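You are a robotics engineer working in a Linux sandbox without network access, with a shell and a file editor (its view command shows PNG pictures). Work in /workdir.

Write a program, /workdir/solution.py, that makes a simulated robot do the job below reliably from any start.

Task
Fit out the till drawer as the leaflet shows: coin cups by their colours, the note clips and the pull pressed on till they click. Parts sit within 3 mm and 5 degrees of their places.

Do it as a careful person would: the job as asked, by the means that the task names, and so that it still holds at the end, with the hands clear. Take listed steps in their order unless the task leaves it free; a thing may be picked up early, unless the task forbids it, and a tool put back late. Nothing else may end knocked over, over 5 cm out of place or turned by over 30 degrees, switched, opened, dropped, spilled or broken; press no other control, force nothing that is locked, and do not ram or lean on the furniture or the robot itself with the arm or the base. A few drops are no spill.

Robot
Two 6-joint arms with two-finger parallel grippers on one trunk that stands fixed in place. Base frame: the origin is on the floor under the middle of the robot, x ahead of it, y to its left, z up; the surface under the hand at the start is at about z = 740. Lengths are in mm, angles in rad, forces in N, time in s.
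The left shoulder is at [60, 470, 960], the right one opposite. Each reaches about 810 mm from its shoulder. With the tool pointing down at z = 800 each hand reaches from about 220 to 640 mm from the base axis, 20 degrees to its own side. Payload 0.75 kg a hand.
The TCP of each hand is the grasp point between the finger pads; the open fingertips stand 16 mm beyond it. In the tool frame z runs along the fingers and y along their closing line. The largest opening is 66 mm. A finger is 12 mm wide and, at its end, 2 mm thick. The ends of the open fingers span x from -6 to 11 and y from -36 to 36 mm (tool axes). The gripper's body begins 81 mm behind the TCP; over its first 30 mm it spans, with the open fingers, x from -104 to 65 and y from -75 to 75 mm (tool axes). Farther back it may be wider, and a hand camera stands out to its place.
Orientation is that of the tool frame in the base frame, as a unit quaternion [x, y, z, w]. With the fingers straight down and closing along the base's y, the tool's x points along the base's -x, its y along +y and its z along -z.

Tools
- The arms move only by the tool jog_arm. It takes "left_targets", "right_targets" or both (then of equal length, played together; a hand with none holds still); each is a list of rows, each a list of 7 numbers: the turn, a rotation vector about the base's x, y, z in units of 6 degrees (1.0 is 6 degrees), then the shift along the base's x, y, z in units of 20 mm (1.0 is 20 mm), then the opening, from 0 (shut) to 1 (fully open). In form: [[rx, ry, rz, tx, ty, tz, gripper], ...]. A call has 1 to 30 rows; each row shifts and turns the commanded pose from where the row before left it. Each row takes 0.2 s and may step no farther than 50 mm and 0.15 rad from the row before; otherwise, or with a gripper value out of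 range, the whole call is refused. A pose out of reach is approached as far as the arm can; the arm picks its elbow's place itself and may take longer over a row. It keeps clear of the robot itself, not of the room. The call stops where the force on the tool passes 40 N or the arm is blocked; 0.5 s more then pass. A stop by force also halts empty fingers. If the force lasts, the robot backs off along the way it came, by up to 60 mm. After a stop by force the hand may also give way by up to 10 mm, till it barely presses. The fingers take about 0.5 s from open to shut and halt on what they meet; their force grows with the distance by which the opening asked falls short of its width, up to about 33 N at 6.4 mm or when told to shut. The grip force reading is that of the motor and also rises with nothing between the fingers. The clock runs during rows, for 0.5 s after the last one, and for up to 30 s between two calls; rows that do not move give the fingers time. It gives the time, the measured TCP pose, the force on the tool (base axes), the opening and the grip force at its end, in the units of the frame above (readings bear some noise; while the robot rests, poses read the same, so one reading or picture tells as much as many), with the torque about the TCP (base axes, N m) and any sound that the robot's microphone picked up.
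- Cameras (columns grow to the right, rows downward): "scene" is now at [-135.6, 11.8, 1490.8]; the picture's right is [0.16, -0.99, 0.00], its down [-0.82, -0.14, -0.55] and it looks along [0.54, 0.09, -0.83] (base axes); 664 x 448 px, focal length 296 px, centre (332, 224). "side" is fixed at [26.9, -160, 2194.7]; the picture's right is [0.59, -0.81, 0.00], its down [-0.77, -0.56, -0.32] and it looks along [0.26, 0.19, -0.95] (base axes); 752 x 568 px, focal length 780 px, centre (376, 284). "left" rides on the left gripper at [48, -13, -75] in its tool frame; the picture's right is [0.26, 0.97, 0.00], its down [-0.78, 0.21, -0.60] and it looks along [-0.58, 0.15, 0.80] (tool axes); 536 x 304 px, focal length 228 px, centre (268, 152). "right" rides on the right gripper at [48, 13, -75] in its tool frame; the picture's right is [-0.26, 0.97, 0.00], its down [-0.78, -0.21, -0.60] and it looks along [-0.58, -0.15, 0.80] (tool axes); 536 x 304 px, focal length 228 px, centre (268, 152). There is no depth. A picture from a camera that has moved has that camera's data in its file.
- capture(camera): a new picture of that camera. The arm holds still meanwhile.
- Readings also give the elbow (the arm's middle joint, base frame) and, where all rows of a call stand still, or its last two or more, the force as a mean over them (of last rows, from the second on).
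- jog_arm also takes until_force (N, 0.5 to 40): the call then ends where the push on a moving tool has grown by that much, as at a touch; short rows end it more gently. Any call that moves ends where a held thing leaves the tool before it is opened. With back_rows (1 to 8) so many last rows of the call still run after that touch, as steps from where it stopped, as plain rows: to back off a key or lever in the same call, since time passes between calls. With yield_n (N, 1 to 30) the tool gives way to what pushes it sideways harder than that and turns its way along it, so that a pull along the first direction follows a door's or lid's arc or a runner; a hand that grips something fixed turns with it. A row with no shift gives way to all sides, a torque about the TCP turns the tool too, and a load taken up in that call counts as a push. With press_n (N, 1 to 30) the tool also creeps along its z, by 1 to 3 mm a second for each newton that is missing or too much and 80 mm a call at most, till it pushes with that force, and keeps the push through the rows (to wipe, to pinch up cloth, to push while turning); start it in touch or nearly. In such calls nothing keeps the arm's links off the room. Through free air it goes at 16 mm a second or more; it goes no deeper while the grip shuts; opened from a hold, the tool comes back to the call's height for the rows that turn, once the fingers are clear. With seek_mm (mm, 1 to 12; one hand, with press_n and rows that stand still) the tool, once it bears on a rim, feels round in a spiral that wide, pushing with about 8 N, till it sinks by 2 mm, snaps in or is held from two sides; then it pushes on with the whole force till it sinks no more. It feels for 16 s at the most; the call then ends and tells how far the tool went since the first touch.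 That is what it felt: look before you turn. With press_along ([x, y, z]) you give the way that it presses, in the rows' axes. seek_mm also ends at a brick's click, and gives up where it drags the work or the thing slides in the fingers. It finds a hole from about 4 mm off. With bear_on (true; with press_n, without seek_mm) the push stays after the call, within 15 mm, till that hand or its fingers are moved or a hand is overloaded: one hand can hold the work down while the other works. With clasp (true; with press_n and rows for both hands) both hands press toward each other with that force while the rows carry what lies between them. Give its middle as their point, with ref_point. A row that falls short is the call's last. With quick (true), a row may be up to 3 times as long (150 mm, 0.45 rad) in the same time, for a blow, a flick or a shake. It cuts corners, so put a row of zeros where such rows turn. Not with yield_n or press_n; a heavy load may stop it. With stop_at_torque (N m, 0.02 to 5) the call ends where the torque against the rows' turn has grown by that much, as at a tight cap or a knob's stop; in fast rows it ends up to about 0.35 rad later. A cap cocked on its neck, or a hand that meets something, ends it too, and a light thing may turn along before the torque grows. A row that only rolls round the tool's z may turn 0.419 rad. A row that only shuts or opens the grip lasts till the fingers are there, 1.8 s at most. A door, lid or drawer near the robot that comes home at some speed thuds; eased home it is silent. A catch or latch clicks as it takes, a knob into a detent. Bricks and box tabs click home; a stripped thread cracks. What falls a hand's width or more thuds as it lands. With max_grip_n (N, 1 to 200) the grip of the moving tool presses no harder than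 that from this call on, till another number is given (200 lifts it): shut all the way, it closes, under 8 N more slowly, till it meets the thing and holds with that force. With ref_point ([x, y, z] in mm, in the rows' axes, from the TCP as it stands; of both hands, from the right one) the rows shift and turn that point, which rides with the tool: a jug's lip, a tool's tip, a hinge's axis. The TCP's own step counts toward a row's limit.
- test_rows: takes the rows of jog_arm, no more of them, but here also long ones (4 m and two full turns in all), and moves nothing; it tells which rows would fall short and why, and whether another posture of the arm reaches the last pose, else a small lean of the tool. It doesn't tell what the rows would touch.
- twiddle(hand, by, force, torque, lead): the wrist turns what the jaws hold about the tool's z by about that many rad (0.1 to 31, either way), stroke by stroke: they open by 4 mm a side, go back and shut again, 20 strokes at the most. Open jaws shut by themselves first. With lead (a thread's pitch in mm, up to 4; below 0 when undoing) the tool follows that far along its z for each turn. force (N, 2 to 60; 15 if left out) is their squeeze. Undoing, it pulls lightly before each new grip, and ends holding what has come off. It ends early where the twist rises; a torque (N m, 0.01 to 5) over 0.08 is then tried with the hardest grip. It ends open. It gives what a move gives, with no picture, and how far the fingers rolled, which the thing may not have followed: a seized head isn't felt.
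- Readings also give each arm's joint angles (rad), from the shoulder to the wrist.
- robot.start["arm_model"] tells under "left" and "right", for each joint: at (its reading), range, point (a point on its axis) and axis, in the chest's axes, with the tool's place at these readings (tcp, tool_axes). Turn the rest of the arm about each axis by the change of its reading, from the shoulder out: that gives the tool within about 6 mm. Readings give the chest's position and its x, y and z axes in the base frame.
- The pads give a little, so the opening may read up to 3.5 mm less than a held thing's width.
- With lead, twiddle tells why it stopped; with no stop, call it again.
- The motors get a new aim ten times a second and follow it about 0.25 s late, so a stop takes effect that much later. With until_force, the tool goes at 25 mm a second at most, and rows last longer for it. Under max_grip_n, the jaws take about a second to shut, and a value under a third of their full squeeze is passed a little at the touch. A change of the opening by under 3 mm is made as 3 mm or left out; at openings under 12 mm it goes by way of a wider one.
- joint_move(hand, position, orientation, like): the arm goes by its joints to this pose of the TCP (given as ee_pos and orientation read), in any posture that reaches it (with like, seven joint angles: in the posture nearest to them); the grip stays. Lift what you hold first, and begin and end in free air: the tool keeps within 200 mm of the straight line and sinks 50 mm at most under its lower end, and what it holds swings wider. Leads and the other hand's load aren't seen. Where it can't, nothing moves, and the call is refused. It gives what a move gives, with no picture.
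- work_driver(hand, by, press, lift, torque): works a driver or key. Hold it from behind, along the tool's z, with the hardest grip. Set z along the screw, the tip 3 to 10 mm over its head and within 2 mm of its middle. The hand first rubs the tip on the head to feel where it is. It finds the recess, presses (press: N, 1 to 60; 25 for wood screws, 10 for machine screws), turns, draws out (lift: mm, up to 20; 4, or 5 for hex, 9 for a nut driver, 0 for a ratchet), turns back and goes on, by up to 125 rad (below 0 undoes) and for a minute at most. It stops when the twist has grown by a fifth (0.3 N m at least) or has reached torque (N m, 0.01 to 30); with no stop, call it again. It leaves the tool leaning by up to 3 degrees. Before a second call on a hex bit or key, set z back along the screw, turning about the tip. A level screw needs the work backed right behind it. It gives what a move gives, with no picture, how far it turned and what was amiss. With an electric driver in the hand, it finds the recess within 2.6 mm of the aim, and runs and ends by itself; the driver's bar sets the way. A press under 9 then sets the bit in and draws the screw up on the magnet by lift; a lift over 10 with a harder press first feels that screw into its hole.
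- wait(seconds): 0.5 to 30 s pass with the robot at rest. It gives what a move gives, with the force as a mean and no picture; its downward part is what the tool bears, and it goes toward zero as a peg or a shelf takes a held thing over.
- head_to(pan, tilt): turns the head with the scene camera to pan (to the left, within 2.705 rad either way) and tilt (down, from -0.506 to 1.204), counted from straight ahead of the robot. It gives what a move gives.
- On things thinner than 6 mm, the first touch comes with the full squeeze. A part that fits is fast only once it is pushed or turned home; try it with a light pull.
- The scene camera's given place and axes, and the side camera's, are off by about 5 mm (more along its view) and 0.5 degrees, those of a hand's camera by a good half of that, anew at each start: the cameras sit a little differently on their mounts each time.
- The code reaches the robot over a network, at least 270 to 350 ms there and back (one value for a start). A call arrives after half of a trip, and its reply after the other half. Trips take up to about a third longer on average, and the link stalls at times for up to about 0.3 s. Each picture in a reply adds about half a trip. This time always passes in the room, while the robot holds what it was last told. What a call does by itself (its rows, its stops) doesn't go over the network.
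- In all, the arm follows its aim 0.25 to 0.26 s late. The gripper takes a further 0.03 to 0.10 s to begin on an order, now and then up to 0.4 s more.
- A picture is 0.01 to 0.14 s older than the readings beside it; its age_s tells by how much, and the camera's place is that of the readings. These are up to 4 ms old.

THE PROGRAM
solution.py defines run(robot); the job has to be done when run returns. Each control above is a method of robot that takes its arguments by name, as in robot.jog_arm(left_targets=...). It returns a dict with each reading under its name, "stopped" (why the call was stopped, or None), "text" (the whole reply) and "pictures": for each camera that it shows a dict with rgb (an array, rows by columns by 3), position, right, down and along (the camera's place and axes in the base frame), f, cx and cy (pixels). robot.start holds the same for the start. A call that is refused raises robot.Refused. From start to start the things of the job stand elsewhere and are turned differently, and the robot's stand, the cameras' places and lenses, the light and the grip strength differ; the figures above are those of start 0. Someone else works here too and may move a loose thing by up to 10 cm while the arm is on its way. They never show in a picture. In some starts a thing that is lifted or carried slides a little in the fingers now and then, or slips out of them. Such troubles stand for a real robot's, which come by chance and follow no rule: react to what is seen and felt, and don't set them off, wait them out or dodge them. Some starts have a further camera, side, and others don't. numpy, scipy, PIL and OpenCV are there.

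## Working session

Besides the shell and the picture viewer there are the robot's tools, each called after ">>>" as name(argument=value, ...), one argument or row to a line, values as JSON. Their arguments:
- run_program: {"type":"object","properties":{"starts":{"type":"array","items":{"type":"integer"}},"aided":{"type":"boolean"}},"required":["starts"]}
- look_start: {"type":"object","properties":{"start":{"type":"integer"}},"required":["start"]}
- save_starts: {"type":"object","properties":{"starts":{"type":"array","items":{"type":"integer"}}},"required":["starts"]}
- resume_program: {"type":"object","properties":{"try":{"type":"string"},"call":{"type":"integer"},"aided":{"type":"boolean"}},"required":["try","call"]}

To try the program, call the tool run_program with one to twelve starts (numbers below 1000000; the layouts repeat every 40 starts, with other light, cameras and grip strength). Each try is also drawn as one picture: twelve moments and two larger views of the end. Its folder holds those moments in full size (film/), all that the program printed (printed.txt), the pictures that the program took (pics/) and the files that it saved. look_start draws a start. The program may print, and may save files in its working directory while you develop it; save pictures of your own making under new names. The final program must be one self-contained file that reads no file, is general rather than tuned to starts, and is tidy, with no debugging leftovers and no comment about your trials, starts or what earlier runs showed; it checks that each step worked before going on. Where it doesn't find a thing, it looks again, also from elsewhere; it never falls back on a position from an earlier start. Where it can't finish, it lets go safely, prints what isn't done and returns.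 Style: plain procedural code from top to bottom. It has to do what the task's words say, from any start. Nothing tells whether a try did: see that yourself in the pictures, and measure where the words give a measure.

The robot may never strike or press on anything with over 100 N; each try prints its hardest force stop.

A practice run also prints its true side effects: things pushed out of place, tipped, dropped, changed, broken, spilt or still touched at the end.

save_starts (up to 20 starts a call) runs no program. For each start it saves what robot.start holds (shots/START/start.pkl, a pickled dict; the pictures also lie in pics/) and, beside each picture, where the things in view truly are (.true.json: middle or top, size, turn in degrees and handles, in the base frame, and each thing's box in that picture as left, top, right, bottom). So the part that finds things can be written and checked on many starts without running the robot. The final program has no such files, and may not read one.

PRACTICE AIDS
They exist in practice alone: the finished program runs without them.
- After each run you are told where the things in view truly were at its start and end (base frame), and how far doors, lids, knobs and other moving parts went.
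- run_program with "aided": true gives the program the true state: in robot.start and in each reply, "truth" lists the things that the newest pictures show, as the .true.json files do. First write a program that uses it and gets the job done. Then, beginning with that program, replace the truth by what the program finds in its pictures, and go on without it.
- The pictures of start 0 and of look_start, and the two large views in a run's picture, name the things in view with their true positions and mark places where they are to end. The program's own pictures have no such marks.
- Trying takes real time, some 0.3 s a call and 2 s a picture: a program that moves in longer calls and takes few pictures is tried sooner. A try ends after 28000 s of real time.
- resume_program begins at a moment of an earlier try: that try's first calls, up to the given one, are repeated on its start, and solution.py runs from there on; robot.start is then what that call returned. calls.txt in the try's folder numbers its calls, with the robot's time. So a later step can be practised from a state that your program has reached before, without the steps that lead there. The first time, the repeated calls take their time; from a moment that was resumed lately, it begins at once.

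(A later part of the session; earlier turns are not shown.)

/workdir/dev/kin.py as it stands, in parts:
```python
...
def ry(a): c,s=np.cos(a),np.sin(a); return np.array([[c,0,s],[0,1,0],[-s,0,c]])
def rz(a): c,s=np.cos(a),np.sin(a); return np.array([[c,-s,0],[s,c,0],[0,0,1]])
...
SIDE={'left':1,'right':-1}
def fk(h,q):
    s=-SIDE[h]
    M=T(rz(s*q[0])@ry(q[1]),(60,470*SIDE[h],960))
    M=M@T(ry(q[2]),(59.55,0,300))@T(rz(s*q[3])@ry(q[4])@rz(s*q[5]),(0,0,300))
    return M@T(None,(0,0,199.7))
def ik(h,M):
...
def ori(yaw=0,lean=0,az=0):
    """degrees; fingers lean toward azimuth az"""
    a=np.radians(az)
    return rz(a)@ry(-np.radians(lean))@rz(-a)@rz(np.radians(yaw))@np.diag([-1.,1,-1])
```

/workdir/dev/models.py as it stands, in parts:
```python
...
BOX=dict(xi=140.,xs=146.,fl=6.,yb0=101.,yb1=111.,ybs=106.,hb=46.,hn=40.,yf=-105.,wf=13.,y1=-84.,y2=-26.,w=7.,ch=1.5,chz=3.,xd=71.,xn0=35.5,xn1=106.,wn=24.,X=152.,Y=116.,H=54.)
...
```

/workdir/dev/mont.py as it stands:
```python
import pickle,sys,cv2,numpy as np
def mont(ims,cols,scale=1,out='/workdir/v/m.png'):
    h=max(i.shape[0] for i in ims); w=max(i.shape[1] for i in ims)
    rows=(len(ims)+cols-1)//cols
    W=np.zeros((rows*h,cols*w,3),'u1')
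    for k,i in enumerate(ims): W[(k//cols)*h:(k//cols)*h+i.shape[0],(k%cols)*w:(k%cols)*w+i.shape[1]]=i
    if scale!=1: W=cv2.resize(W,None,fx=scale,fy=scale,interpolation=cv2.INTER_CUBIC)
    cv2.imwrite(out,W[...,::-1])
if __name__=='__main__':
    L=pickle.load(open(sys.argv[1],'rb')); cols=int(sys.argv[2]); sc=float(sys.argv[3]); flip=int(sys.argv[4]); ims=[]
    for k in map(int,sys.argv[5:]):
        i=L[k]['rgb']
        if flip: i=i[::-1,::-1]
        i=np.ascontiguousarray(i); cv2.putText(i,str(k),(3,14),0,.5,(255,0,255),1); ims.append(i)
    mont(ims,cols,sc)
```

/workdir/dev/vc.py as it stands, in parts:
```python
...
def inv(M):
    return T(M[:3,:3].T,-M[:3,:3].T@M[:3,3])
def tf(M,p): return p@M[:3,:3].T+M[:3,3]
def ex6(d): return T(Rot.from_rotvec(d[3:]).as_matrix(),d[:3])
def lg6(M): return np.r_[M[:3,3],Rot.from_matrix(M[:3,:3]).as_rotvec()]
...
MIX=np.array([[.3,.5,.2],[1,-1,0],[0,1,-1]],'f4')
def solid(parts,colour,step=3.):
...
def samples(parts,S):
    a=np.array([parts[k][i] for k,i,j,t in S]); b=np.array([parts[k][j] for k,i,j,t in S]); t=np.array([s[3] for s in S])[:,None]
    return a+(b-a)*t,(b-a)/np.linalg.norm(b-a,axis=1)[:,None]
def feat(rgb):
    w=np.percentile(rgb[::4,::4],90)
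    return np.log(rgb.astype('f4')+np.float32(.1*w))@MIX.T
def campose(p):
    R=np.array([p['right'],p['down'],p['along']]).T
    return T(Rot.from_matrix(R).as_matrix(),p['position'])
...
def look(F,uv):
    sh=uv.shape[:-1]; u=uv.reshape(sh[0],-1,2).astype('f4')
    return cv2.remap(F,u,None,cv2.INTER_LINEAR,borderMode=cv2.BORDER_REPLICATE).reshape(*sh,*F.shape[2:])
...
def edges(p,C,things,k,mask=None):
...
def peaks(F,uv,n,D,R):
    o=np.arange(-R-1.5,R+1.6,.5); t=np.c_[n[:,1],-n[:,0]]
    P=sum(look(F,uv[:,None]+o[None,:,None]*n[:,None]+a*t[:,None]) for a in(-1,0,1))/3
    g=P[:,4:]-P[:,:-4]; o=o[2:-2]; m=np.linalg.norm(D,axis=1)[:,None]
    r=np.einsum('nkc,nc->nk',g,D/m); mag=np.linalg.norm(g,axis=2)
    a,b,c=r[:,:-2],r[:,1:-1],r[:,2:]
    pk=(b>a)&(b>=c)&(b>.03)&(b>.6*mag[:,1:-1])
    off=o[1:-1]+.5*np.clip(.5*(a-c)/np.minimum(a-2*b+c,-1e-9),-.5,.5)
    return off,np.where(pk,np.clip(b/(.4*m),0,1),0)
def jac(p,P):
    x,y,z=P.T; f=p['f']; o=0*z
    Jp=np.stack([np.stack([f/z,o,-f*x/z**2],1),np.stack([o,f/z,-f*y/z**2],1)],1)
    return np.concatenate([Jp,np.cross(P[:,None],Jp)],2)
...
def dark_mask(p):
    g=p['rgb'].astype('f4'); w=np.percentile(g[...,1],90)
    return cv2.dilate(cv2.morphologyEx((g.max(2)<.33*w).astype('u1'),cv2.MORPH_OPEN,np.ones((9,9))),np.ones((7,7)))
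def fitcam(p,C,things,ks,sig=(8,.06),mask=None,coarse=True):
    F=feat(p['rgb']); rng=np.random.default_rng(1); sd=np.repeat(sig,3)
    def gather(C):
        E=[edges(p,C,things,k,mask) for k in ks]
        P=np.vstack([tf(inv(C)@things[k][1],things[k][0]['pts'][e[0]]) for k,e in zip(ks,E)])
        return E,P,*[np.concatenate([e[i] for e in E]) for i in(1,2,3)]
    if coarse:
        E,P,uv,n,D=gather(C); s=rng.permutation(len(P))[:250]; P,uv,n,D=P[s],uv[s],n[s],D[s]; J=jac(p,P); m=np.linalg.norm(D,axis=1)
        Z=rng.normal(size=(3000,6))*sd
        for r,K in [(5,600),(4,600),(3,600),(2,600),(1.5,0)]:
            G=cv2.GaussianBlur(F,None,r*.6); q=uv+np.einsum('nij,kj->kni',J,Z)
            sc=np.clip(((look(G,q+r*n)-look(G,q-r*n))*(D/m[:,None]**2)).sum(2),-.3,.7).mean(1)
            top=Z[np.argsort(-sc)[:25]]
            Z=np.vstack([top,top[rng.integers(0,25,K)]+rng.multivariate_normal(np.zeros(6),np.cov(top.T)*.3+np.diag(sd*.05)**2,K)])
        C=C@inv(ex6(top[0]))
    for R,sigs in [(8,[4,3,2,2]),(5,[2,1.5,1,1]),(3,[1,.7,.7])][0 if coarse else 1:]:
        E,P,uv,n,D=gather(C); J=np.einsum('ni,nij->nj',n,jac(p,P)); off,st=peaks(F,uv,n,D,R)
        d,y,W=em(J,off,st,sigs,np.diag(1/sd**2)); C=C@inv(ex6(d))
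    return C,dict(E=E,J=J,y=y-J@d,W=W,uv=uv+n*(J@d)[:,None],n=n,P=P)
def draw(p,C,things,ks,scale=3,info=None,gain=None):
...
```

View /workdir/v/m.png

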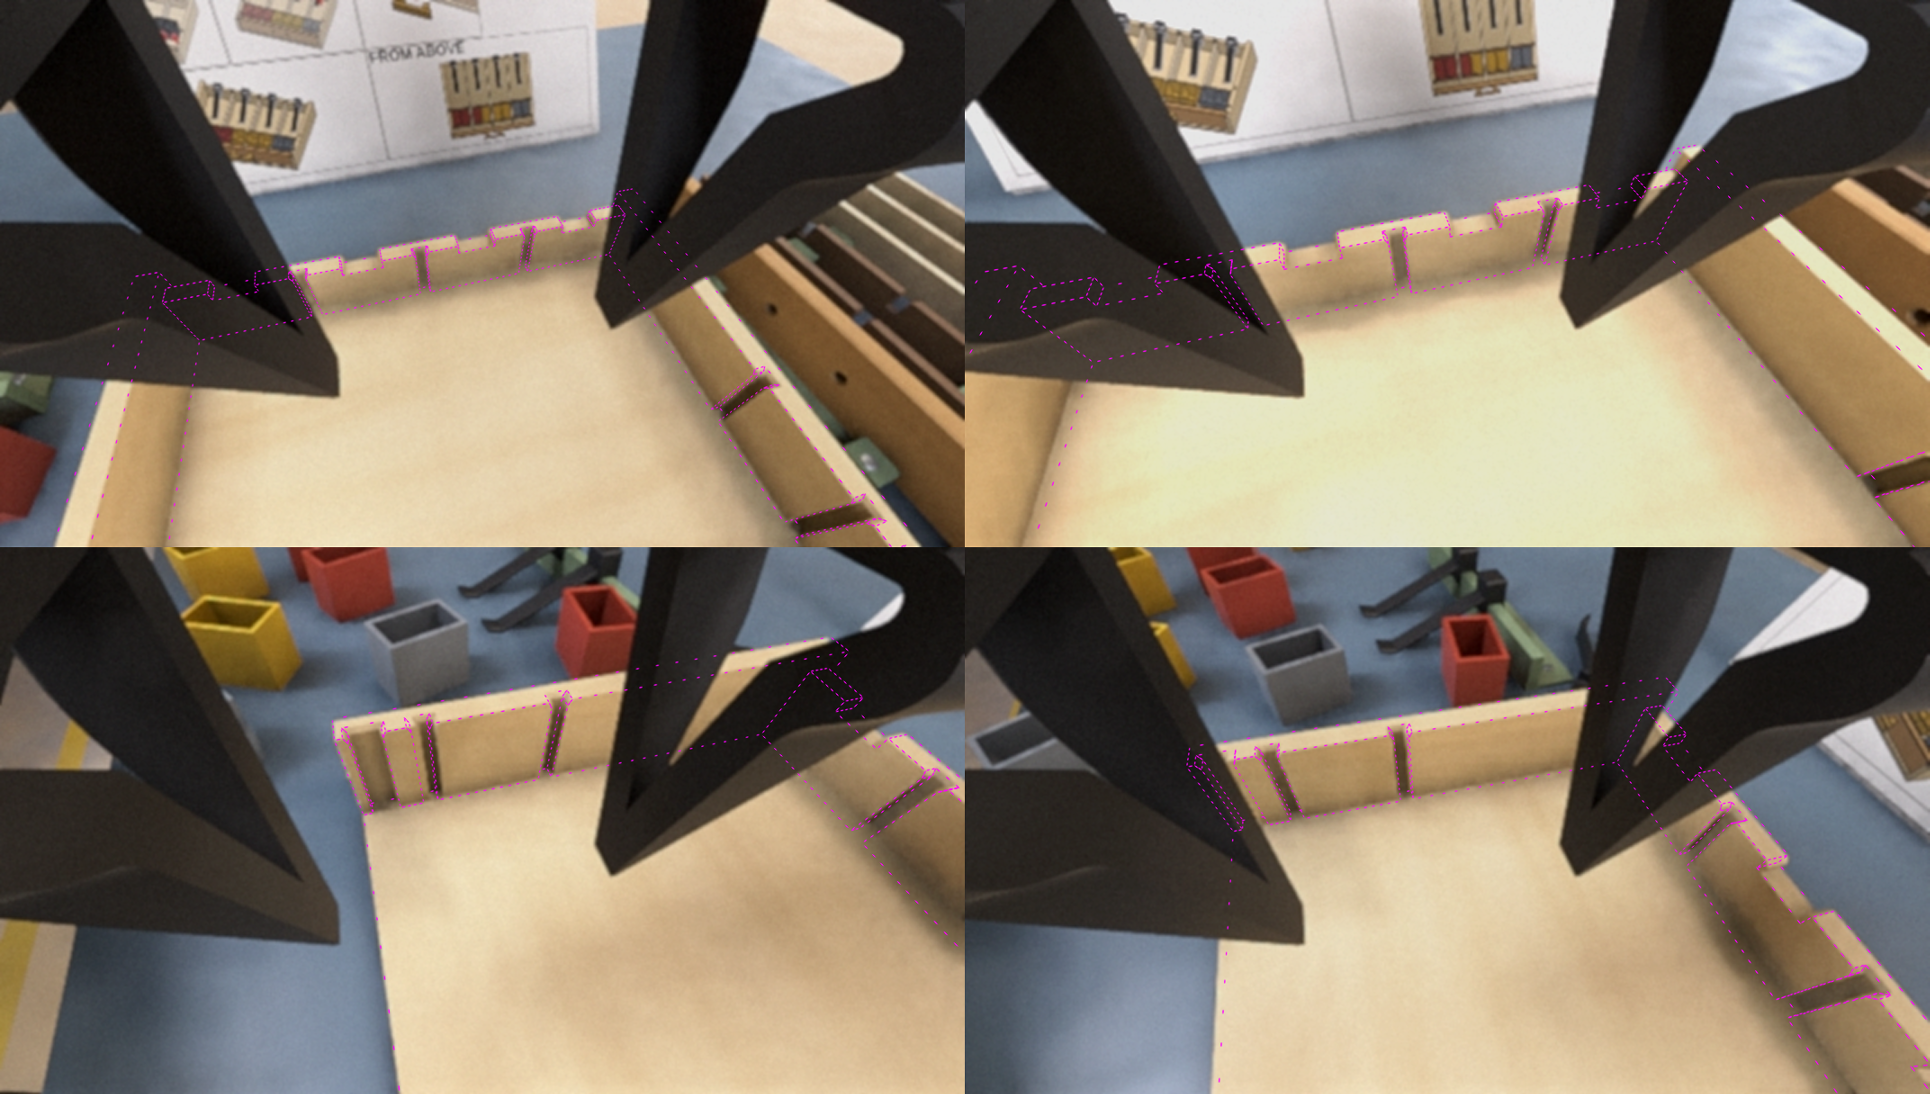

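```bash
cd /workdir/dev; cat > shapefit.py <<'E'
from models import *
import pickle,time
from mont import mont
def shapefit(build,b,free,colour,views,iters=4,sig0=(8,.06),others=None,step=3.,show=True,wide=2.):
    """views: list of dict(p,C,M[,mask]); C gets refined"""
    b=dict(b)
    for it in range(iters):
        S=solid(build(b),colour,step); base=samples(build(b),S['S'])[0]
        dP=np.stack([(samples(build({**b,k:b[k]+.01}),S['S'])[0]-base)/.01 for k in free],2)
        H=np.eye(len(free))*.05; g=np.zeros(len(free)); sc=[]
        for v in views:
            p=v['p']; things=[(S,v['M'])]+v.get('others',[])
            if 'mask' not in v: v['mask']=dark_mask(p)
            try:
                C,info=fitcam(p,v['C'],things,[0],mask=v['mask'],coarse=not v.get('ok'),sig=sig0 if not v.get('ok') else (4,.03))
            except Exception as ex: print('fail',ex); continue
            v['C']=C; v['score']=info['W'].mean(); v['ok']=v['score']>.4; v['info']=info; sc.append(v['score']); v['things']=things
            if not v['ok']: continue
            idx,uv,n,D=edges(p,C,things,0,v['mask']); X=inv(C)@v['M']; P=tf(X,S['pts'][idx]); J=np.einsum('ni,nij->nj',n,jac(p,P))
            off,st=peaks(feat(p['rgb']),uv,n,D,5); s=wide if it<iters-3 else .8
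            w=st*np.exp(-.5*(off/s)**2); W=w.sum(1); y=(w*off).sum(1)/(W+1e-12); W=W/(W+.15)
            Js=np.einsum('ni,ij,njk->nk',J[:,:3],X[:3,:3],dP[idx])
            A=J.T@(J*W[:,None])+np.diag(1/np.repeat((10,.1),3)**2); Bm=J.T@(Js*W[:,None])
            H+=Js.T@(Js*W[:,None])-Bm.T@np.linalg.solve(A,Bm); g+=Js.T@(W*y)-Bm.T@np.linalg.solve(A,J.T@(W*y))
        d=np.linalg.solve(H,g)
        for k,x in zip(free,d): b[k]=round(b[k]+float(np.clip(x,-2,2)),2)
        if it==iters-1 or show: print(np.round(np.percentile(sc,[10,50,90]),2),{k:b[k] for k in free})
    print('sd',{k:round(float(s),2) for k,s in zip(free,np.sqrt(np.diag(np.linalg.inv(H))))})
    return b
def boxpose(p):
    t=[t for t in p['truth'] if 'box' in t['name']]
    return T(rz(np.radians(t[0]['yaw'])),np.array(t[0]['centre'])-[0,0,27]) if t else None
E
cat > t2.py <<'E'
from shapefit import *
V=[]
for r,tags in [('005_start21',('box','back','left wall','pull')),('006_start14',('rand','base')),('006_start20',('rand','base'))]:
    for p in pickle.load(open(f'../runs/{r}/log.pkl','rb')):
        if p['tag'] in tags and boxpose(p) is not None: V.append(dict(p=p,C=campose(p),M=boxpose(p),run=r))
b=shapefit(box_parts,{**BOX,'xi':141,'yf':-106,'y1':-82},[k for k in BOX if k not in 'XYH'],'birch',V,7)
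pickle.dump((b,V),open('boxfit.pkl','wb'))
E
time python3 t2.py
```

```text
[0.55 0.62 0.68] {'xi': 140.79, 'xs': 145.7, 'fl': 5.79, 'yb0': 102.8, 'yb1': 113.0, 'ybs': 107.63, 'hb': 45.11, 'hn': 39.45, 'yf': -105.36, 'wf': 12.37, 'y1': -81.4, 'y2': -25.74, 'w': 6.02, 'ch': 1.21, 'chz': 2.29, 'xd': 71.23, 'xn0': 35.57, 'xn1': 106.84, 'wn': 22.0}
[0.61 0.67 0.71] {'xi': 140.72, 'xs': 145.69, 'fl': 5.78, 'yb0': 103.6, 'yb1': 114.43, 'ybs': 108.34, 'hb': 44.52, 'hn': 38.8, 'yf': -105.3, 'wf': 12.2, 'y1': -81.39, 'y2': -25.71, 'w': 5.85, 'ch': 1.1, 'chz': 1.81, 'xd': 71.44, 'xn0': 35.71, 'xn1': 107.21, 'wn': 20.88}
[0.62 0.67 0.71] {'xi': 140.71, 'xs': 145.83, 'fl': 5.82, 'yb0': 104.11, 'yb1': 115.07, 'ybs': 109.32, 'hb': 44.08, 'hn': 38.37, 'yf': -105.28, 'wf': 12.21, 'y1': -81.31, 'y2': -25.66, 'w': 5.71, 'ch': 1.1, 'chz': 1.58, 'xd': 71.51, 'xn0': 35.77, 'xn1': 107.41, 'wn': 20.79}
[0.63 0.68 0.71] {'xi': 140.68, 'xs': 145.99, 'fl': 5.96, 'yb0': 104.3, 'yb1': 115.27, 'ybs': 109.87, 'hb': 43.78, 'hn': 38.07, 'yf': -105.25, 'wf': 12.2, 'y1': -81.27, 'y2': -25.62, 'w': 5.68, 'ch': 1.07, 'chz': 1.47, 'xd': 71.55, 'xn0': 35.79, 'xn1': 107.52, 'wn': 20.78}
[0.63 0.67 0.7 ] {'xi': 140.77, 'xs': 146.23, 'fl': 6.55, 'yb0': 104.56, 'yb1': 115.29, 'ybs': 110.37, 'hb': 43.67, 'hn': 37.85, 'yf': -105.19, 'wf': 12.36, 'y1': -81.22, 'y2': -25.51, 'w': 6.01, 'ch': 1.11, 'chz': 1.74, 'xd': 71.65, 'xn0': 35.81, 'xn1': 107.48, 'wn': 20.85}
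[0.66 0.69 0.72] {'xi': 140.79, 'xs': 146.32, 'fl': 7.07, 'yb0': 104.98, 'yb1': 115.63, 'ybs': 110.73, 'hb': 43.12, 'hn': 37.24, 'yf': -105.09, 'wf': 12.36, 'y1': -81.12, 'y2': -25.33, 'w': 6.1, 'ch': 1.21, 'chz': 1.9, 'xd': 71.79, 'xn0': 35.84, 'xn1': 107.56, 'wn': 20.92}
[0.67 0.71 0.74] {'xi': 140.79, 'xs': 146.33, 'fl': 7.47, 'yb0': 105.47, 'yb1': 116.05, 'ybs': 111.04, 'hb': 42.46, 'hn': 36.54, 'yf': -105.0, 'wf': 12.36, 'y1': -81.02, 'y2': -25.17, 'w': 6.12, 'ch': 1.26, 'chz': 1.96, 'xd': 71.91, 'xn0': 35.9, 'xn1': 107.69, 'wn': 20.99}
sd {'xi': 0.03, 'xs': 0.05, 'fl': 0.04, 'yb0': 0.05, 'yb1': 0.06, 'ybs': 0.07, 'hb': 0.04, 'hn': 0.05, 'yf': 0.03, 'wf': 0.05, 'y1': 0.03, 'y2': 0.04, 'w': 0.02, 'ch': 0.03, 'chz': 0.06, 'xd': 0.03, 'xn0': 0.03, 'xn1': 0.04, 'wn': 0.05}
real	0m28.909s
user	0m52.499s
sys	0m0.870s
```

```bash
cd /workdir/dev; cat > t3.py <<'E'
from shapefit import *
b,V=pickle.load(open('boxfit.pkl','rb'))
b=shapefit(box_parts,{**b,'fl':8,'yb0':106,'yb1':116.2,'hb':42,'hn':36},[k for k in BOX if k not in 'XYH'],'birch',V,6,wide=1.,show=False)
pickle.dump((b,V),open('boxfit.pkl','wb'))
for v in V:
    d=lg6(inv(campose(v['p']))@v['C'])
    if not v['ok']: print('bad',v['run'],v['score'])
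ims=[]
for v,(u0,v0) in [(V[3],(250,100)),(V[2],(130,120))]:
    im=draw(v['p'],v['C'],v['things'],[0],7); ims.append(im[v0*7:(v0+130)*7,u0*7:(u0+130)*7][::-1,::-1])
mont(ims,2,1)
E
OMP_NUM_THREADS=1 python3 t3.py; cd ..; python3 -c "
import json,glob
S=set()
for f in glob.glob('shots/*/pics/000_side.true.json'):
    T=json.load(open(f))['things']
    for t in T: S.add((t['name'],tuple(t['size']),tuple(t['foot_top_z']),t['tilt']))
    print([t['yaw'] for t in T if 'divider' in t['name']],end=' ')
print(S)"
```

```text
[0.67 0.73 0.76] {'xi': 140.83, 'xs': 146.38, 'fl': 7.66, 'yb0': 105.93, 'yb1': 116.44, 'ybs': 111.24, 'hb': 41.94, 'hn': 36.03, 'yf': -104.96, 'wf': 12.35, 'y1': -80.95, 'y2': -25.05, 'w': 6.12, 'ch': 1.3, 'chz': 2.12, 'xd': 72.01, 'xn0': 35.98, 'xn1': 107.89, 'wn': 21.01}
sd {'xi': 0.03, 'xs': 0.05, 'fl': 0.04, 'yb0': 0.05, 'yb1': 0.06, 'ybs': 0.07, 'hb': 0.04, 'hn': 0.05, 'yf': 0.03, 'wf': 0.05, 'y1': 0.03, 'y2': 0.04, 'w': 0.02, 'ch': 0.03, 'chz': 0.06, 'xd': 0.03, 'xn0': 0.03, 'xn1': 0.04, 'wn': 0.05}
[0.0, 0.0, 0.0, 0.0, 0.0] [2.0, 2.0, 2.0, 2.0, 2.0] [-4.0, -4.0, -4.0, -4.0, -4.0] [0.0, 0.0, 0.0, 0.0, 0.0] [-4.0, -4.0, -4.0, -4.0, -4.0] [2.0, 2.0, 2.0, 2.0, 2.0] [-7.0, -7.0, -7.0, -7.0, -7.0] [0.0, 0.0, 0.0, 0.0, 0.0] [0.0, 0.0, 0.0, 0.0, 0.0] [6.0, 6.0, 6.0, 6.0, 6.0] [-6.0, -6.0, -6.0, -6.0, -6.0] [3.0, 3.0, 3.0, 3.0, 3.0] [-5.0, -5.0, -5.0, -5.0, -5.0] [6.0, 6.0, 6.0, 6.0, 6.0] [4.0, 4.0, 4.0, 4.0, 4.0] [-6.0, -6.0, -6.0, -6.0, -6.0] [1.0, 1.0, 1.0, 1.0, 1.0] [0.0, 0.0, 0.0, 0.0, 0.0] [4.0, 4.0, 4.0, 4.0, 4.0] [-2.0, -2.0, -2.0, -2.0, -2.0] [-5.0, -5.0, -5.0, -5.0, -5.0] [4.0, 4.0, 4.0, 4.0, 4.0] [4.0, 4.0, 4.0, 4.0, 4.0] [5.0, 5.0, 5.0, 5.0, 5.0] [-5.0, -5.0, -5.0, -5.0, -5.0] [4.0, 4.0, 4.0, 4.0, 4.0] [-3.0, -2.0, -3.0, -3.0, -3.0] [4.0, 4.0, 4.0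, 4.0, 4.0] [-5.0, -5.0, -5.0, -5.0, -5.0] [-6.0, -5.0, -6.0, -6.0, -6.0] [6.0, 6.0, 6.0, 6.0, 6.0] [1.0, 1.0, 1.0, 1.0, 1.0] [5.0, 5.0, 5.0, 5.0, 5.0] [-3.0, -3.0, -3.0, -3.0, -3.0] [-6.0, -6.0, -6.0, -6.0, -6.0] [-2.0, -2.0, -2.0, -2.0, -2.0] [1.0, 1.0, 1.0, 1.0, 1.0] [1.0, 1.0, 1.0, 1.0, 1.0] [-2.0, -2.0, -2.0, -2.0, -2.0] [-7.0, -7.0, -7.0, -7.0, -7.0] {('coin cup', (32.0, 49.0, 40.0), (740.0, 780.0), 0), ('oak front', (290.0, 46.0, 12.0), (744.0, 790.0), 90), ('till drawer box', (304.0, 232.0, 54.0), (740.0, 794.0), 0), ('long divider', (290.0, 6.0, 26.0), (744.0, 770.0), 0), ('oak front', (290.0, 46.0, 12.0), (740.0, 786.0), 90), ('short divider', (208.0, 6.0, 26.0), (744.0, 770.0), 0), ('brass pull', (76.0, 16.0, 30.0), (740.0, 756.0), 90)}
```

View /workdir/v/m.png

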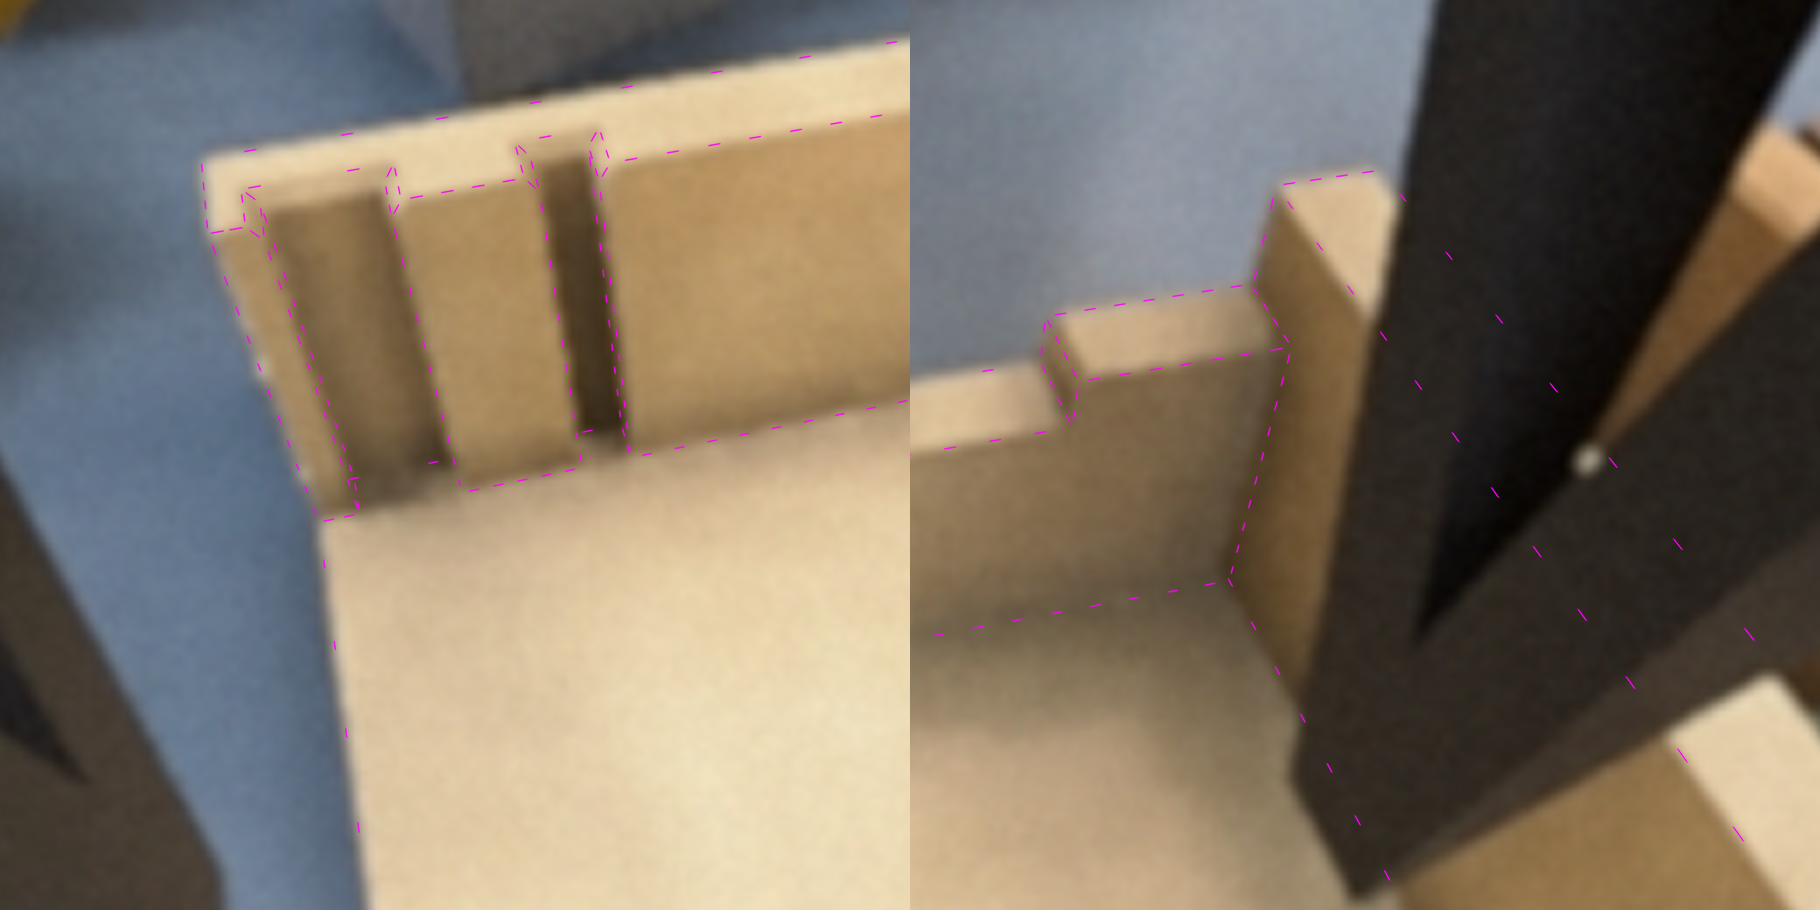

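```bash
cd /workdir/dev; python3 - <<'E'
s=open('vc.py').read()
s=s.replace("""    P=sum(look(F,uv[:,None]+o[None,:,None]*n[:,None]+a*t[:,None]) for a in(-1,0,1))/3
""","""    F=np.exp(F@np.linalg.inv(MIX).T)
    P=sum(look(F,uv[:,None]+o[None,:,None]*n[:,None]+a*t[:,None]) for a in(-1,0,1))/3
    P=(P/P.mean(1)[:,None])@MIX.T
""")
open('vc.py','w').write(s)
E
export OMP_NUM_THREADS=1; python3 t3.py
cat > t4.py <<'E'
from shapefit import *
from scipy.optimize import least_squares
np.set_printoptions(precision=2,suppress=True,linewidth=170)
b,V=pickle.load(open('boxfit.pkl','rb'))
def mount(h):
    s=SIDE[h]; r=np.array([.256*s,.9667,0]); a=np.array([-.577,.1528*s,.8022]); 
    return T(Rot.from_matrix(np.array([r,np.cross(a,r),a]).T).as_matrix(),(48,-13.3*s,-74.2))
def frames(h,q):
    s=-SIDE[h]; A=T(rz(s*q[0]),(60,470*SIDE[h],960)); B=A@T(ry(q[1])); C=B@T(ry(q[2]),(59.55,0,300)); D=C@T(rz(s*q[3]),(0,0,200)); E=D@T(ry(q[4]),(0,0,100)); F=E@T(rz(s*q[5]),(0,0,104.7))
    return [A,B,C,D,E,F],np.array([s*A[:3,2],B[:3,1],C[:3,1],s*D[:3,2],E[:3,1],s*F[:3,2]])
def grav(h,q):
    Fs,ax=frames(h,q); ms=[(1,.8,(20,0,200)),(2,.5,(0,0,100)),(3,.4,(0,0,60)),(4,.1,(0,0,50)),(5,.65,(-10,0,-10))]
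    t=np.zeros(6)
    for k,m,c in ms:
        P=tf(Fs[k],np.array(c,float))
        for j in range(k+1): t[j]+=ax[j]@np.cross(P-Fs[j][:3,3],[0,0,-9.81*m])/1000
    return t
for run in ['006_start14','006_start20']:
  for h in SIDE:
    U=[v for v in V if v['run']==run and v['p']['cam']==h and v['ok'] and len(v['info']['W'])>200]
    Q=[np.delete(v['p']['state'][h+'_joint angles'],2) for v in U]; G=[grav(h,q) for q in Q]
    S=[np.sign(Q[i]-Q[i-1]) for i in range(len(Q))]
    def res(x,raw=False,use=(1,1,1)):
        r=[]
        for v,q,g,s in zip(U,Q,G,S):
            Bx=v['M']@ex6(np.r_[x[0:2],0,0,0,x[2]/57.3])
            C=fk(h,q+np.radians(x[3:9]+x[9:15]*g*use[0]+x[15:21]*s*use[1]+x[27:33]*np.tanh(g/.05)*use[2]))@mount(h)@ex6(np.r_[x[21:24],x[24:27]/57.3])
            d=lg6(inv(inv(Bx)@C)@inv(v['M'])@v['C']); r.append(np.r_[d[:3],np.degrees(d[3:])])
        r=np.array(r)
        return r if raw else np.r_[(r/[.5,.5,.5,.12,.12,.12]).ravel(),x/np.r_[.4,.4,.4,[3]*6,[2]*6,[1]*6,[2.5]*3,[.3]*3,[1]*6]]
    print(run,h,len(U),'raw rms',np.sqrt((res(np.zeros(33),1)**2).mean(0)))
    for use in[(0,0,0),(1,0,0),(1,1,0),(1,1,1)]:
        x=least_squares(lambda x:res(x,use=use),np.zeros(33),loss='soft_l1').x
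        print('  ',use,'rms',np.sqrt((res(x,1,use)**2).mean(0)))
        if use[0]: print('      off',x[3:9],'flex',x[9:15],'back',x[15:21],'gs',x[27:33],'mount',x[21:27])
E
python3 t4.py
```

```text
[0.66 0.71 0.74] {'xi': 140.97, 'xs': 146.52, 'fl': 7.55, 'yb0': 106.02, 'yb1': 116.28, 'ybs': 111.7, 'hb': 41.97, 'hn': 36.01, 'yf': -105.07, 'wf': 12.45, 'y1': -81.04, 'y2': -25.09, 'w': 6.31, 'ch': 1.29, 'chz': 1.82, 'xd': 72.01, 'xn0': 35.99, 'xn1': 107.93, 'wn': 21.16}
sd {'xi': 0.03, 'xs': 0.04, 'fl': 0.04, 'yb0': 0.05, 'yb1': 0.06, 'ybs': 0.07, 'hb': 0.04, 'hn': 0.05, 'yf': 0.03, 'wf': 0.05, 'y1': 0.03, 'y2': 0.04, 'w': 0.02, 'ch': 0.03, 'chz': 0.06, 'xd': 0.03, 'xn0': 0.03, 'xn1': 0.04, 'wn': 0.05}
006_start14 left 23 raw rms [4.14 3.42 0.88 1.37 0.85 1.28]
   (0, 0, 0) rms [0.72 0.57 0.42 0.09 0.08 0.17]
   (1, 0, 0) rms [0.73 0.56 0.4  0.08 0.08 0.17]
      off [-0.87 -0.64  0.57  2.4   0.06 -0.98] flex [-0.    0.04 -0.11 -0.08 -0.23  1.15] back [ 0.  0.  0.  0. -0. -0.] gs [0. 0. 0. 0. 0. 0.] mount [-3.89 -1.9   1.63 -0.02  0.28  0.26]
   (1, 1, 0) rms [0.64 0.56 0.42 0.08 0.06 0.13]
      off [-0.85 -0.53  0.51  2.38 -0.01 -0.95] flex [ 0.    0.04 -0.11  0.08 -0.11  0.11] back [-0.02 -0.01  0.01  0.05  0.03  0.09] gs [0. 0. 0. 0. 0. 0.] mount [-3.99 -1.62  1.24 -0.03  0.27  0.25]
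   (1, 1, 1) rms [0.61 0.55 0.42 0.07 0.06 0.14]
      off [-0.85 -0.5   0.48  2.39 -0.3  -0.98] flex [-0.    0.04 -0.12  0.58 -0.72 -0.01] back [-0.02 -0.01  0.01  0.05  0.02  0.09] gs [ 0.   -0.05  0.05 -0.07  0.41  0.04] mount [-3.92 -1.66  1.31 -0.03  0.28  0.26]
006_start14 right 23 raw rms [6.86 3.59 9.34 1.26 2.52 2.36]
   (0, 0, 0) rms [0.46 0.4  0.42 0.09 0.12 0.16]
   (1, 0, 0) rms [0.47 0.38 0.37 0.09 0.12 0.15]
      off [ 0.77 -0.35  0.38 -1.07 -1.75  4.18] flex [-0.    0.01  0.03 -0.48  0.03 -0.2 ] back [-0.  0.  0. -0. -0. -0.] gs [0. 0. 0. 0. 0. 0.] mount [ 1.38 -0.33  8.49 -0.01 -0.18 -0.11]
   (1, 1, 0) rms [0.36 0.36 0.39 0.09 0.13 0.11]
      off [ 0.78 -0.29  0.42 -1.1  -1.81  4.24] flex [ 0.    0.01  0.02 -0.2  -0.05 -1.13] back [-0.02 -0.01  0.    0.08  0.05  0.07] gs [0. 0. 0. 0. 0. 0.] mount [ 1.45 -0.02  7.96 -0.03 -0.17 -0.11]
   (1, 1, 1) rms [0.37 0.36 0.39 0.09 0.12 0.11]
      off [ 0.77 -0.25  0.38 -1.1  -1.82  4.23] flex [-0.    0.01  0.03 -0.54 -0.01 -0.05] back [-0.02 -0.01  0.    0.1   0.05  0.07] gs [ 0.   -0.03  0.04  0.06 -0.03 -0.15] mount [ 1.46  0.05  7.83 -0.03 -0.17 -0.11]
006_start20 left 23 raw rms [4.55 4.46 3.31 1.3  0.79 1.57]
   (0, 0, 0) rms [0.8  0.52 0.61 0.1  0.14 0.18]
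   (1, 0, 0) rms [0.77 0.52 0.61 0.11 0.14 0.17]
      off [-0.53  0.22  0.47  0.12  1.78 -1.18] flex [ 0.   -0.02 -0.2  -0.38  0.47  1.79] back [ 0.  0.  0. -0. -0. -0.] gs [0. 0. 0. 0. 0. 0.] mount [-0.31  2.17 -2.48  0.05  0.09  0.09]
   (1, 1, 0) rms [0.72 0.5  0.58 0.12 0.12 0.11]
      off [-0.53  0.21  0.13  0.12  1.76 -1.21] flex [-0.   -0.02 -0.09 -0.03  0.38  0.47] back [-0.    0.01  0.03  0.07 -0.02  0.11] gs [0. 0. 0. 0. 0. 0.] mount [-0.29  2.3  -2.51  0.04  0.1   0.09]
   (1, 1, 1) rms [0.71 0.5  0.58 0.12 0.13 0.11]
      off [-0.53  0.18  0.19  0.12  1.74 -1.22] flex [ 0.   -0.02 -0.11 -0.41  0.32  0.08] back [-0.    0.01  0.03  0.07 -0.02  0.1 ] gs [-0.    0.02  0.02  0.06  0.05  0.06] mount [-0.27  2.29 -2.47  0.03  0.1   0.1 ]
006_start20 right 23 raw rms [2.48 3.63 2.46 1.21 1.09 2.71]
   (0, 0, 0) rms [0.42 0.62 0.57 0.13 0.12 0.19]
   (1, 0, 0) rms [0.38 0.54 0.57 0.12 0.13 0.15]
      off [-0.84  0.13 -0.05  1.79  0.89  1.03] flex [-0.   -0.04 -0.01 -1.3   0.33  0.09] back [-0. -0. -0. -0. -0. -0.] gs [0. 0. 0. 0. 0. 0.] mount [-0.84 -2.2   4.01  0.03  0.13  0.12]
   (1, 1, 0) rms [0.33 0.56 0.53 0.12 0.12 0.11]
      off [-0.84  0.19 -0.21  1.79  0.89  1.05] flex [-0.   -0.04  0.04 -0.81  0.36 -0.56] back [-0.01  0.03  0.06  0.07  0.03  0.08] gs [0. 0. 0. 0. 0. 0.] mount [-0.79 -2.05  3.91  0.01  0.13  0.12]
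   (1, 1, 1) rms [0.34 0.55 0.52 0.12 0.12 0.12]
      off [-0.84  0.16  0.04  1.79  0.84  1.03] flex [-0.   -0.04 -0.04 -1.25  0.03 -0.02] back [-0.01  0.03  0.06  0.08  0.04  0.08] gs [ 0.    0.02  0.    0.07  0.11 -0.1 ] mount [-0.79 -2.03  3.94  0.    0.13  0.12]
```

```bash
cd /workdir
cat > solution.py <<'E'
import sys; sys.path.insert(0,'/workdir/dev')
from ex import *
def run(robot):
    t00=time.time()
    rng=np.random.default_rng(0); LOG=[]
    r=robot.start; cmd={}
    for h in SIDE:
        M=T(ori(0),[380,280*SIDE[h],920]); cmd[h]=ik(h,M)[0]
        r=robot.joint_move(hand=h,position=M[:3,3].tolist(),orientation=Rot.from_matrix(M[:3,:3]).as_quat().tolist())
    def Q(r,h): return np.delete(r[h+'_joint angles'],2)
    for k in range(110):
        rows={}; new={}
        size=[150,30,5,2,2,10][k%6]; n={150:8,30:3}.get(size,1)
        for h in SIDE:
            while True:
                M0=fk(h,cmd[h]); M=T(Rot.from_rotvec(rng.normal(size=3)*size/500).as_matrix()@M0[:3,:3],M0[:3,3]+rng.normal(size=3)*size*.6)
                q,d=ik(h,M); p=M[:3,3]
                Ms=[fk(h,cmd[h]+(q-cmd[h])*i/n) for i in range(n+1)]
                R=[list(np.degrees(Rot.from_matrix(b[:3,:3]@a[:3,:3].T).as_rotvec())/6)+list((b-a)[:3,3]/20)+[1] for a,b in zip(Ms,Ms[1:])]
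                if d<595 and 280<p[0]<600 and 170<p[1]*SIDE[h]<550 and 860<p[2]<960 and M[2,2]<-.75 and .5<q[4]<2.1 and abs(q[5])<2.8 and max(np.linalg.norm(x[:3]) for x in R)<1.4 and max(np.linalg.norm(x[3:6]) for x in R)<2.4: break
            rows[h+'_targets']=R; new[h]=q
        r1=robot.jog_arm(**rows); r2=robot.wait(seconds=.5) if k%3==0 else r1
        for h in SIDE: LOG.append(dict(h=h,c0=cmd[h],c1=new[h],q0=Q(r,h),q1=Q(r1,h),q2=Q(r2,h),F=r2[h+'_wrist_force']+r2[h+'_wrist_torque'],size=size,t=r1['time_s']-r['time_s'],keys=[k for k in r1 if 'reach' in k]))
        cmd=new; r=r2
    pickle.dump(LOG,open('fr.pkl','wb'))
    print(t00,time.time()-t00)
E
```

```text
(no output)
```

>>> run_program(
  starts=[3,4,5,7],
)

```text
start 3: the program ran to its end; ended at 198 s after 149 calls; force stops 0; side effects: none; picture: runs/007_start3/film.png
truly, at the start (base frame, mm): till drawer box middle [554.0, 2.0, 767.0], turned -96.0 degrees; long divider middle [448.0, -268.0, 757.0], turned 0.0 degrees; long divider middle [448.0, -306.0, 757.0], turned 0.0 degrees; short divider middle [448.0, -344.0, 757.0], turned 0.0 degrees; short divider middle [447.0, -382.0, 757.0], turned 0.0 degrees; short divider middle [447.0, -420.0, 757.0], turned 0.0 degrees; oak front middle [448.0, -225.0, 767.0], turned 180.0 degrees; coin cup middle [397.0, 356.0, 760.0], turned -71.0 degrees; coin cup middle [391.0, 446.0, 760.0], turned 165.0 degrees; coin cup middle [440.0, 203.0, 760.0], turned -94.0 degrees; coin cup middle [310.0, 312.0, 760.0], turned -79.0 degrees; coin cup middle [398.0, 516.0, 760.0], turned -101.0 degrees; coin cup middle [316.0, 421.0, 760.0], turned -135.0 degrees; coin cup middle [308.0, 136.0, 760.0], turned -145.0 degrees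; coin cup middle [389.0, 283.0, 760.0], turned -118.0 degrees; brass pull middle [303.0, -11.0, 748.0], turned -84.0 degrees
truly, at the end (base frame, mm): till drawer box middle [554.0, 2.0, 767.0], turned -96.0 degrees; long divider middle [448.0, -268.0, 757.0], turned 0.0 degrees; long divider middle [448.0, -306.0, 757.0], turned 0.0 degrees; short divider middle [448.0, -344.0, 757.0], turned 0.0 degrees; short divider middle [447.0, -382.0, 757.0], turned 0.0 degrees; short divider middle [447.0, -420.0, 757.0], turned 0.0 degrees; oak front middle [448.0, -225.0, 767.0], turned 180.0 degrees; coin cup middle [397.0, 356.0, 760.0], turned -71.0 degrees; coin cup middle [391.0, 446.0, 760.0], turned 165.0 degrees; coin cup middle [440.0, 203.0, 760.0], turned -94.0 degrees; coin cup middle [310.0, 312.0, 760.0], turned -79.0 degrees; coin cup middle [398.0, 516.0, 760.0], turned -101.0 degrees; coin cup middle [316.0, 421.0, 760.0], turned -135.0 degrees; coin cup middle [308.0, 136.0, 760.0], turned -145.0 degrees; coin cup middle [389.0, 283.0, 760.0], turned -118.0 degrees; brass pull middle [303.0, -11.0, 748.0], turned -84.0 degrees
1798978712.9118476 181.57046794891357

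start 4: the program ran to its end; ended at 203 s after 149 calls; force stops 0; side effects: none; picture: runs/007_start4/film.png
truly, at the start (base frame, mm): till drawer box middle [547.0, -42.0, 767.0], turned -92.0 degrees; long divider middle [513.0, -280.0, 757.0], turned -2.0 degrees; long divider middle [512.0, -318.0, 757.0], turned -2.0 degrees; short divider middle [510.0, -356.0, 757.0], turned -2.0 degrees; short divider middle [509.0, -394.0, 757.0], turned -2.0 degrees; short divider middle [508.0, -432.0, 757.0], turned -2.0 degrees; oak front middle [515.0, -237.0, 767.0], turned 178.0 degrees; coin cup middle [529.0, 330.0, 760.0], turned -1.0 degrees; coin cup middle [434.0, 523.0, 760.0], turned 153.0 degrees; coin cup middle [466.0, 194.0, 760.0], turned -179.0 degrees; coin cup middle [397.0, 278.0, 760.0], turned -18.0 degrees; coin cup middle [619.0, 493.0, 760.0], turned 9.0 degrees; coin cup middle [454.0, 441.0, 760.0], turned -34.0 degrees; coin cup middle [405.0, 164.0, 760.0], turned -97.0 degrees; coin cup middle [470.0, 265.0, 760.0], turned -104.0 degrees; brass pull middle [383.0, 45.0, 748.0], turned -91.0 degrees
truly, at the end (base frame, mm): till drawer box middle [547.0, -42.0, 767.0], turned -92.0 degrees; long divider middle [513.0, -280.0, 757.0], turned -2.0 degrees; long divider middle [512.0, -318.0, 757.0], turned -2.0 degrees; short divider middle [510.0, -356.0, 757.0], turned -2.0 degrees; short divider middle [509.0, -394.0, 757.0], turned -2.0 degrees; short divider middle [508.0, -432.0, 757.0], turned -2.0 degrees; oak front middle [515.0, -237.0, 767.0], turned 178.0 degrees; coin cup middle [529.0, 330.0, 760.0], turned -1.0 degrees; coin cup middle [434.0, 523.0, 760.0], turned 153.0 degrees; coin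 cup middle [466.0, 194.0, 760.0], turned -179.0 degrees; coin cup middle [397.0, 278.0, 760.0], turned -18.0 degrees; coin cup middle [619.0, 493.0, 760.0], turned 9.0 degrees; coin cup middle [454.0, 441.0, 760.0], turned -34.0 degrees; coin cup middle [405.0, 164.0, 760.0], turned -97.0 degrees; coin cup middle [470.0, 265.0, 760.0], turned -104.0 degrees; brass pull middle [383.0, 45.0, 748.0], turned -91.0 degrees
1798978712.8610888 181.50874853134155

start 5: the program ran to its end; ended at 208 s after 149 calls; force stops 0; side effects: none; picture: runs/007_start5/film.png
truly, at the start (base frame, mm): till drawer box middle [568.0, -48.0, 767.0], turned -87.0 degrees; long divider middle [518.0, -294.0, 757.0], turned 2.0 degrees; long divider middle [519.0, -332.0, 757.0], turned 2.0 degrees; short divider middle [521.0, -370.0, 757.0], turned 2.0 degrees; short divider middle [522.0, -408.0, 757.0], turned 2.0 degrees; short divider middle [524.0, -446.0, 757.0], turned 2.0 degrees; oak front middle [516.0, -251.0, 767.0], turned -178.0 degrees; coin cup middle [438.0, 345.0, 760.0], turned -108.0 degrees; coin cup middle [338.0, 367.0, 760.0], turned -64.0 degrees; coin cup middle [514.0, 148.0, 760.0], turned -85.0 degrees; coin cup middle [344.0, 235.0, 760.0], turned -120.0 degrees; coin cup middle [413.0, 423.0, 760.0], turned -54.0 degrees; coin cup middle [356.0, 297.0, 760.0], turned -96.0 degrees; coin cup middle [387.0, 140.0, 760.0], turned -69.0 degrees; coin cup middle [424.0, 230.0, 760.0], turned -106.0 degrees; brass pull middle [391.0, 29.0, 748.0], turned -94.0 degrees
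truly, at the end (base frame, mm): till drawer box middle [568.0, -48.0, 767.0], turned -87.0 degrees; long divider middle [518.0, -294.0, 757.0], turned 2.0 degrees; long divider middle [519.0, -332.0, 757.0], turned 2.0 degrees; short divider middle [521.0, -370.0, 757.0], turned 2.0 degrees; short divider middle [522.0, -408.0, 757.0], turned 2.0 degrees; short divider middle [524.0, -446.0, 757.0], turned 2.0 degrees; oak front middle [516.0, -251.0, 767.0], turned -178.0 degrees; coin cup middle [438.0, 345.0, 760.0], turned -108.0 degrees; coin cup middle [338.0, 367.0, 760.0], turned -64.0 degrees; coin cup middle [514.0, 148.0, 760.0], turned -85.0 degrees; coin cup middle [344.0, 235.0, 760.0], turned -120.0 degrees; coin cup middle [413.0, 423.0, 760.0], turned -54.0 degrees; coin cup middle [356.0, 297.0, 760.0], turned -96.0 degrees; coin cup middle [387.0, 140.0, 760.0], turned -69.0 degrees; coin cup middle [424.0, 230.0, 760.0], turned -106.0 degrees; brass pull middle [391.0, 29.0, 748.0], turned -94.0 degrees
1798978713.853002 186.13936758041382

start 7: the program ran to its end; ended at 203 s after 149 calls; force stops 0; side effects: none; picture: runs/007_start7/film.png
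truly, at the start (base frame, mm): till drawer box middle [570.0, 62.0, 767.0], turned -78.0 degrees; long divider middle [518.0, -198.0, 757.0], turned 5.0 degrees; long divider middle [521.0, -236.0, 757.0], turned 5.0 degrees; short divider middle [525.0, -274.0, 757.0], turned 5.0 degrees; short divider middle [529.0, -312.0, 757.0], turned 5.0 degrees; short divider middle [532.0, -349.0, 757.0], turned 5.0 degrees; oak front middle [514.0, -155.0, 767.0], turned -175.0 degrees; coin cup middle [421.0, 474.0, 760.0], turned 162.0 degrees; coin cup middle [331.0, 469.0, 760.0], turned 16.0 degrees; coin cup middle [417.0, 257.0, 760.0], turned -86.0 degrees; coin cup middle [338.0, 324.0, 760.0], turned -90.0 degrees; coin cup middle [342.0, 566.0, 760.0], turned 32.0 degrees; coin cup middle [324.0, 396.0, 760.0], turned -84.0 degrees; coin cup middle [332.0, 229.0, 760.0], turned -84.0 degrees; coin cup middle [419.0, 370.0, 760.0], turned -105.0 degrees; brass pull middle [367.0, 27.0, 748.0], turned -52.0 degrees
truly, at the end (base frame, mm): till drawer box middle [570.0, 62.0, 767.0], turned -78.0 degrees; long divider middle [518.0, -198.0, 757.0], turned 5.0 degrees; long divider middle [521.0, -236.0, 757.0], turned 5.0 degrees; short divider middle [525.0, -274.0, 757.0], turned 5.0 degrees; short divider middle [529.0, -312.0, 757.0], turned 5.0 degrees; short divider middle [532.0, -349.0, 757.0], turned 5.0 degrees; oak front middle [514.0, -155.0, 767.0], turned -175.0 degrees; coin cup middle [421.0, 474.0, 760.0], turned 162.0 degrees; coin cup middle [331.0, 469.0, 760.0], turned 16.0 degrees; coin cup middle [417.0, 257.0, 760.0], turned -86.0 degrees; coin cup middle [338.0, 324.0, 760.0], turned -90.0 degrees; coin cup middle [342.0, 566.0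, 760.0], turned 32.0 degrees; coin cup middle [324.0, 396.0, 760.0], turned -84.0 degrees; coin cup middle [332.0, 229.0, 760.0], turned -84.0 degrees; coin cup middle [419.0, 370.0, 760.0], turned -105.0 degrees; brass pull middle [367.0, 27.0, 748.0], turned -52.0 degrees
1798978712.7425573 181.21268773078918
```

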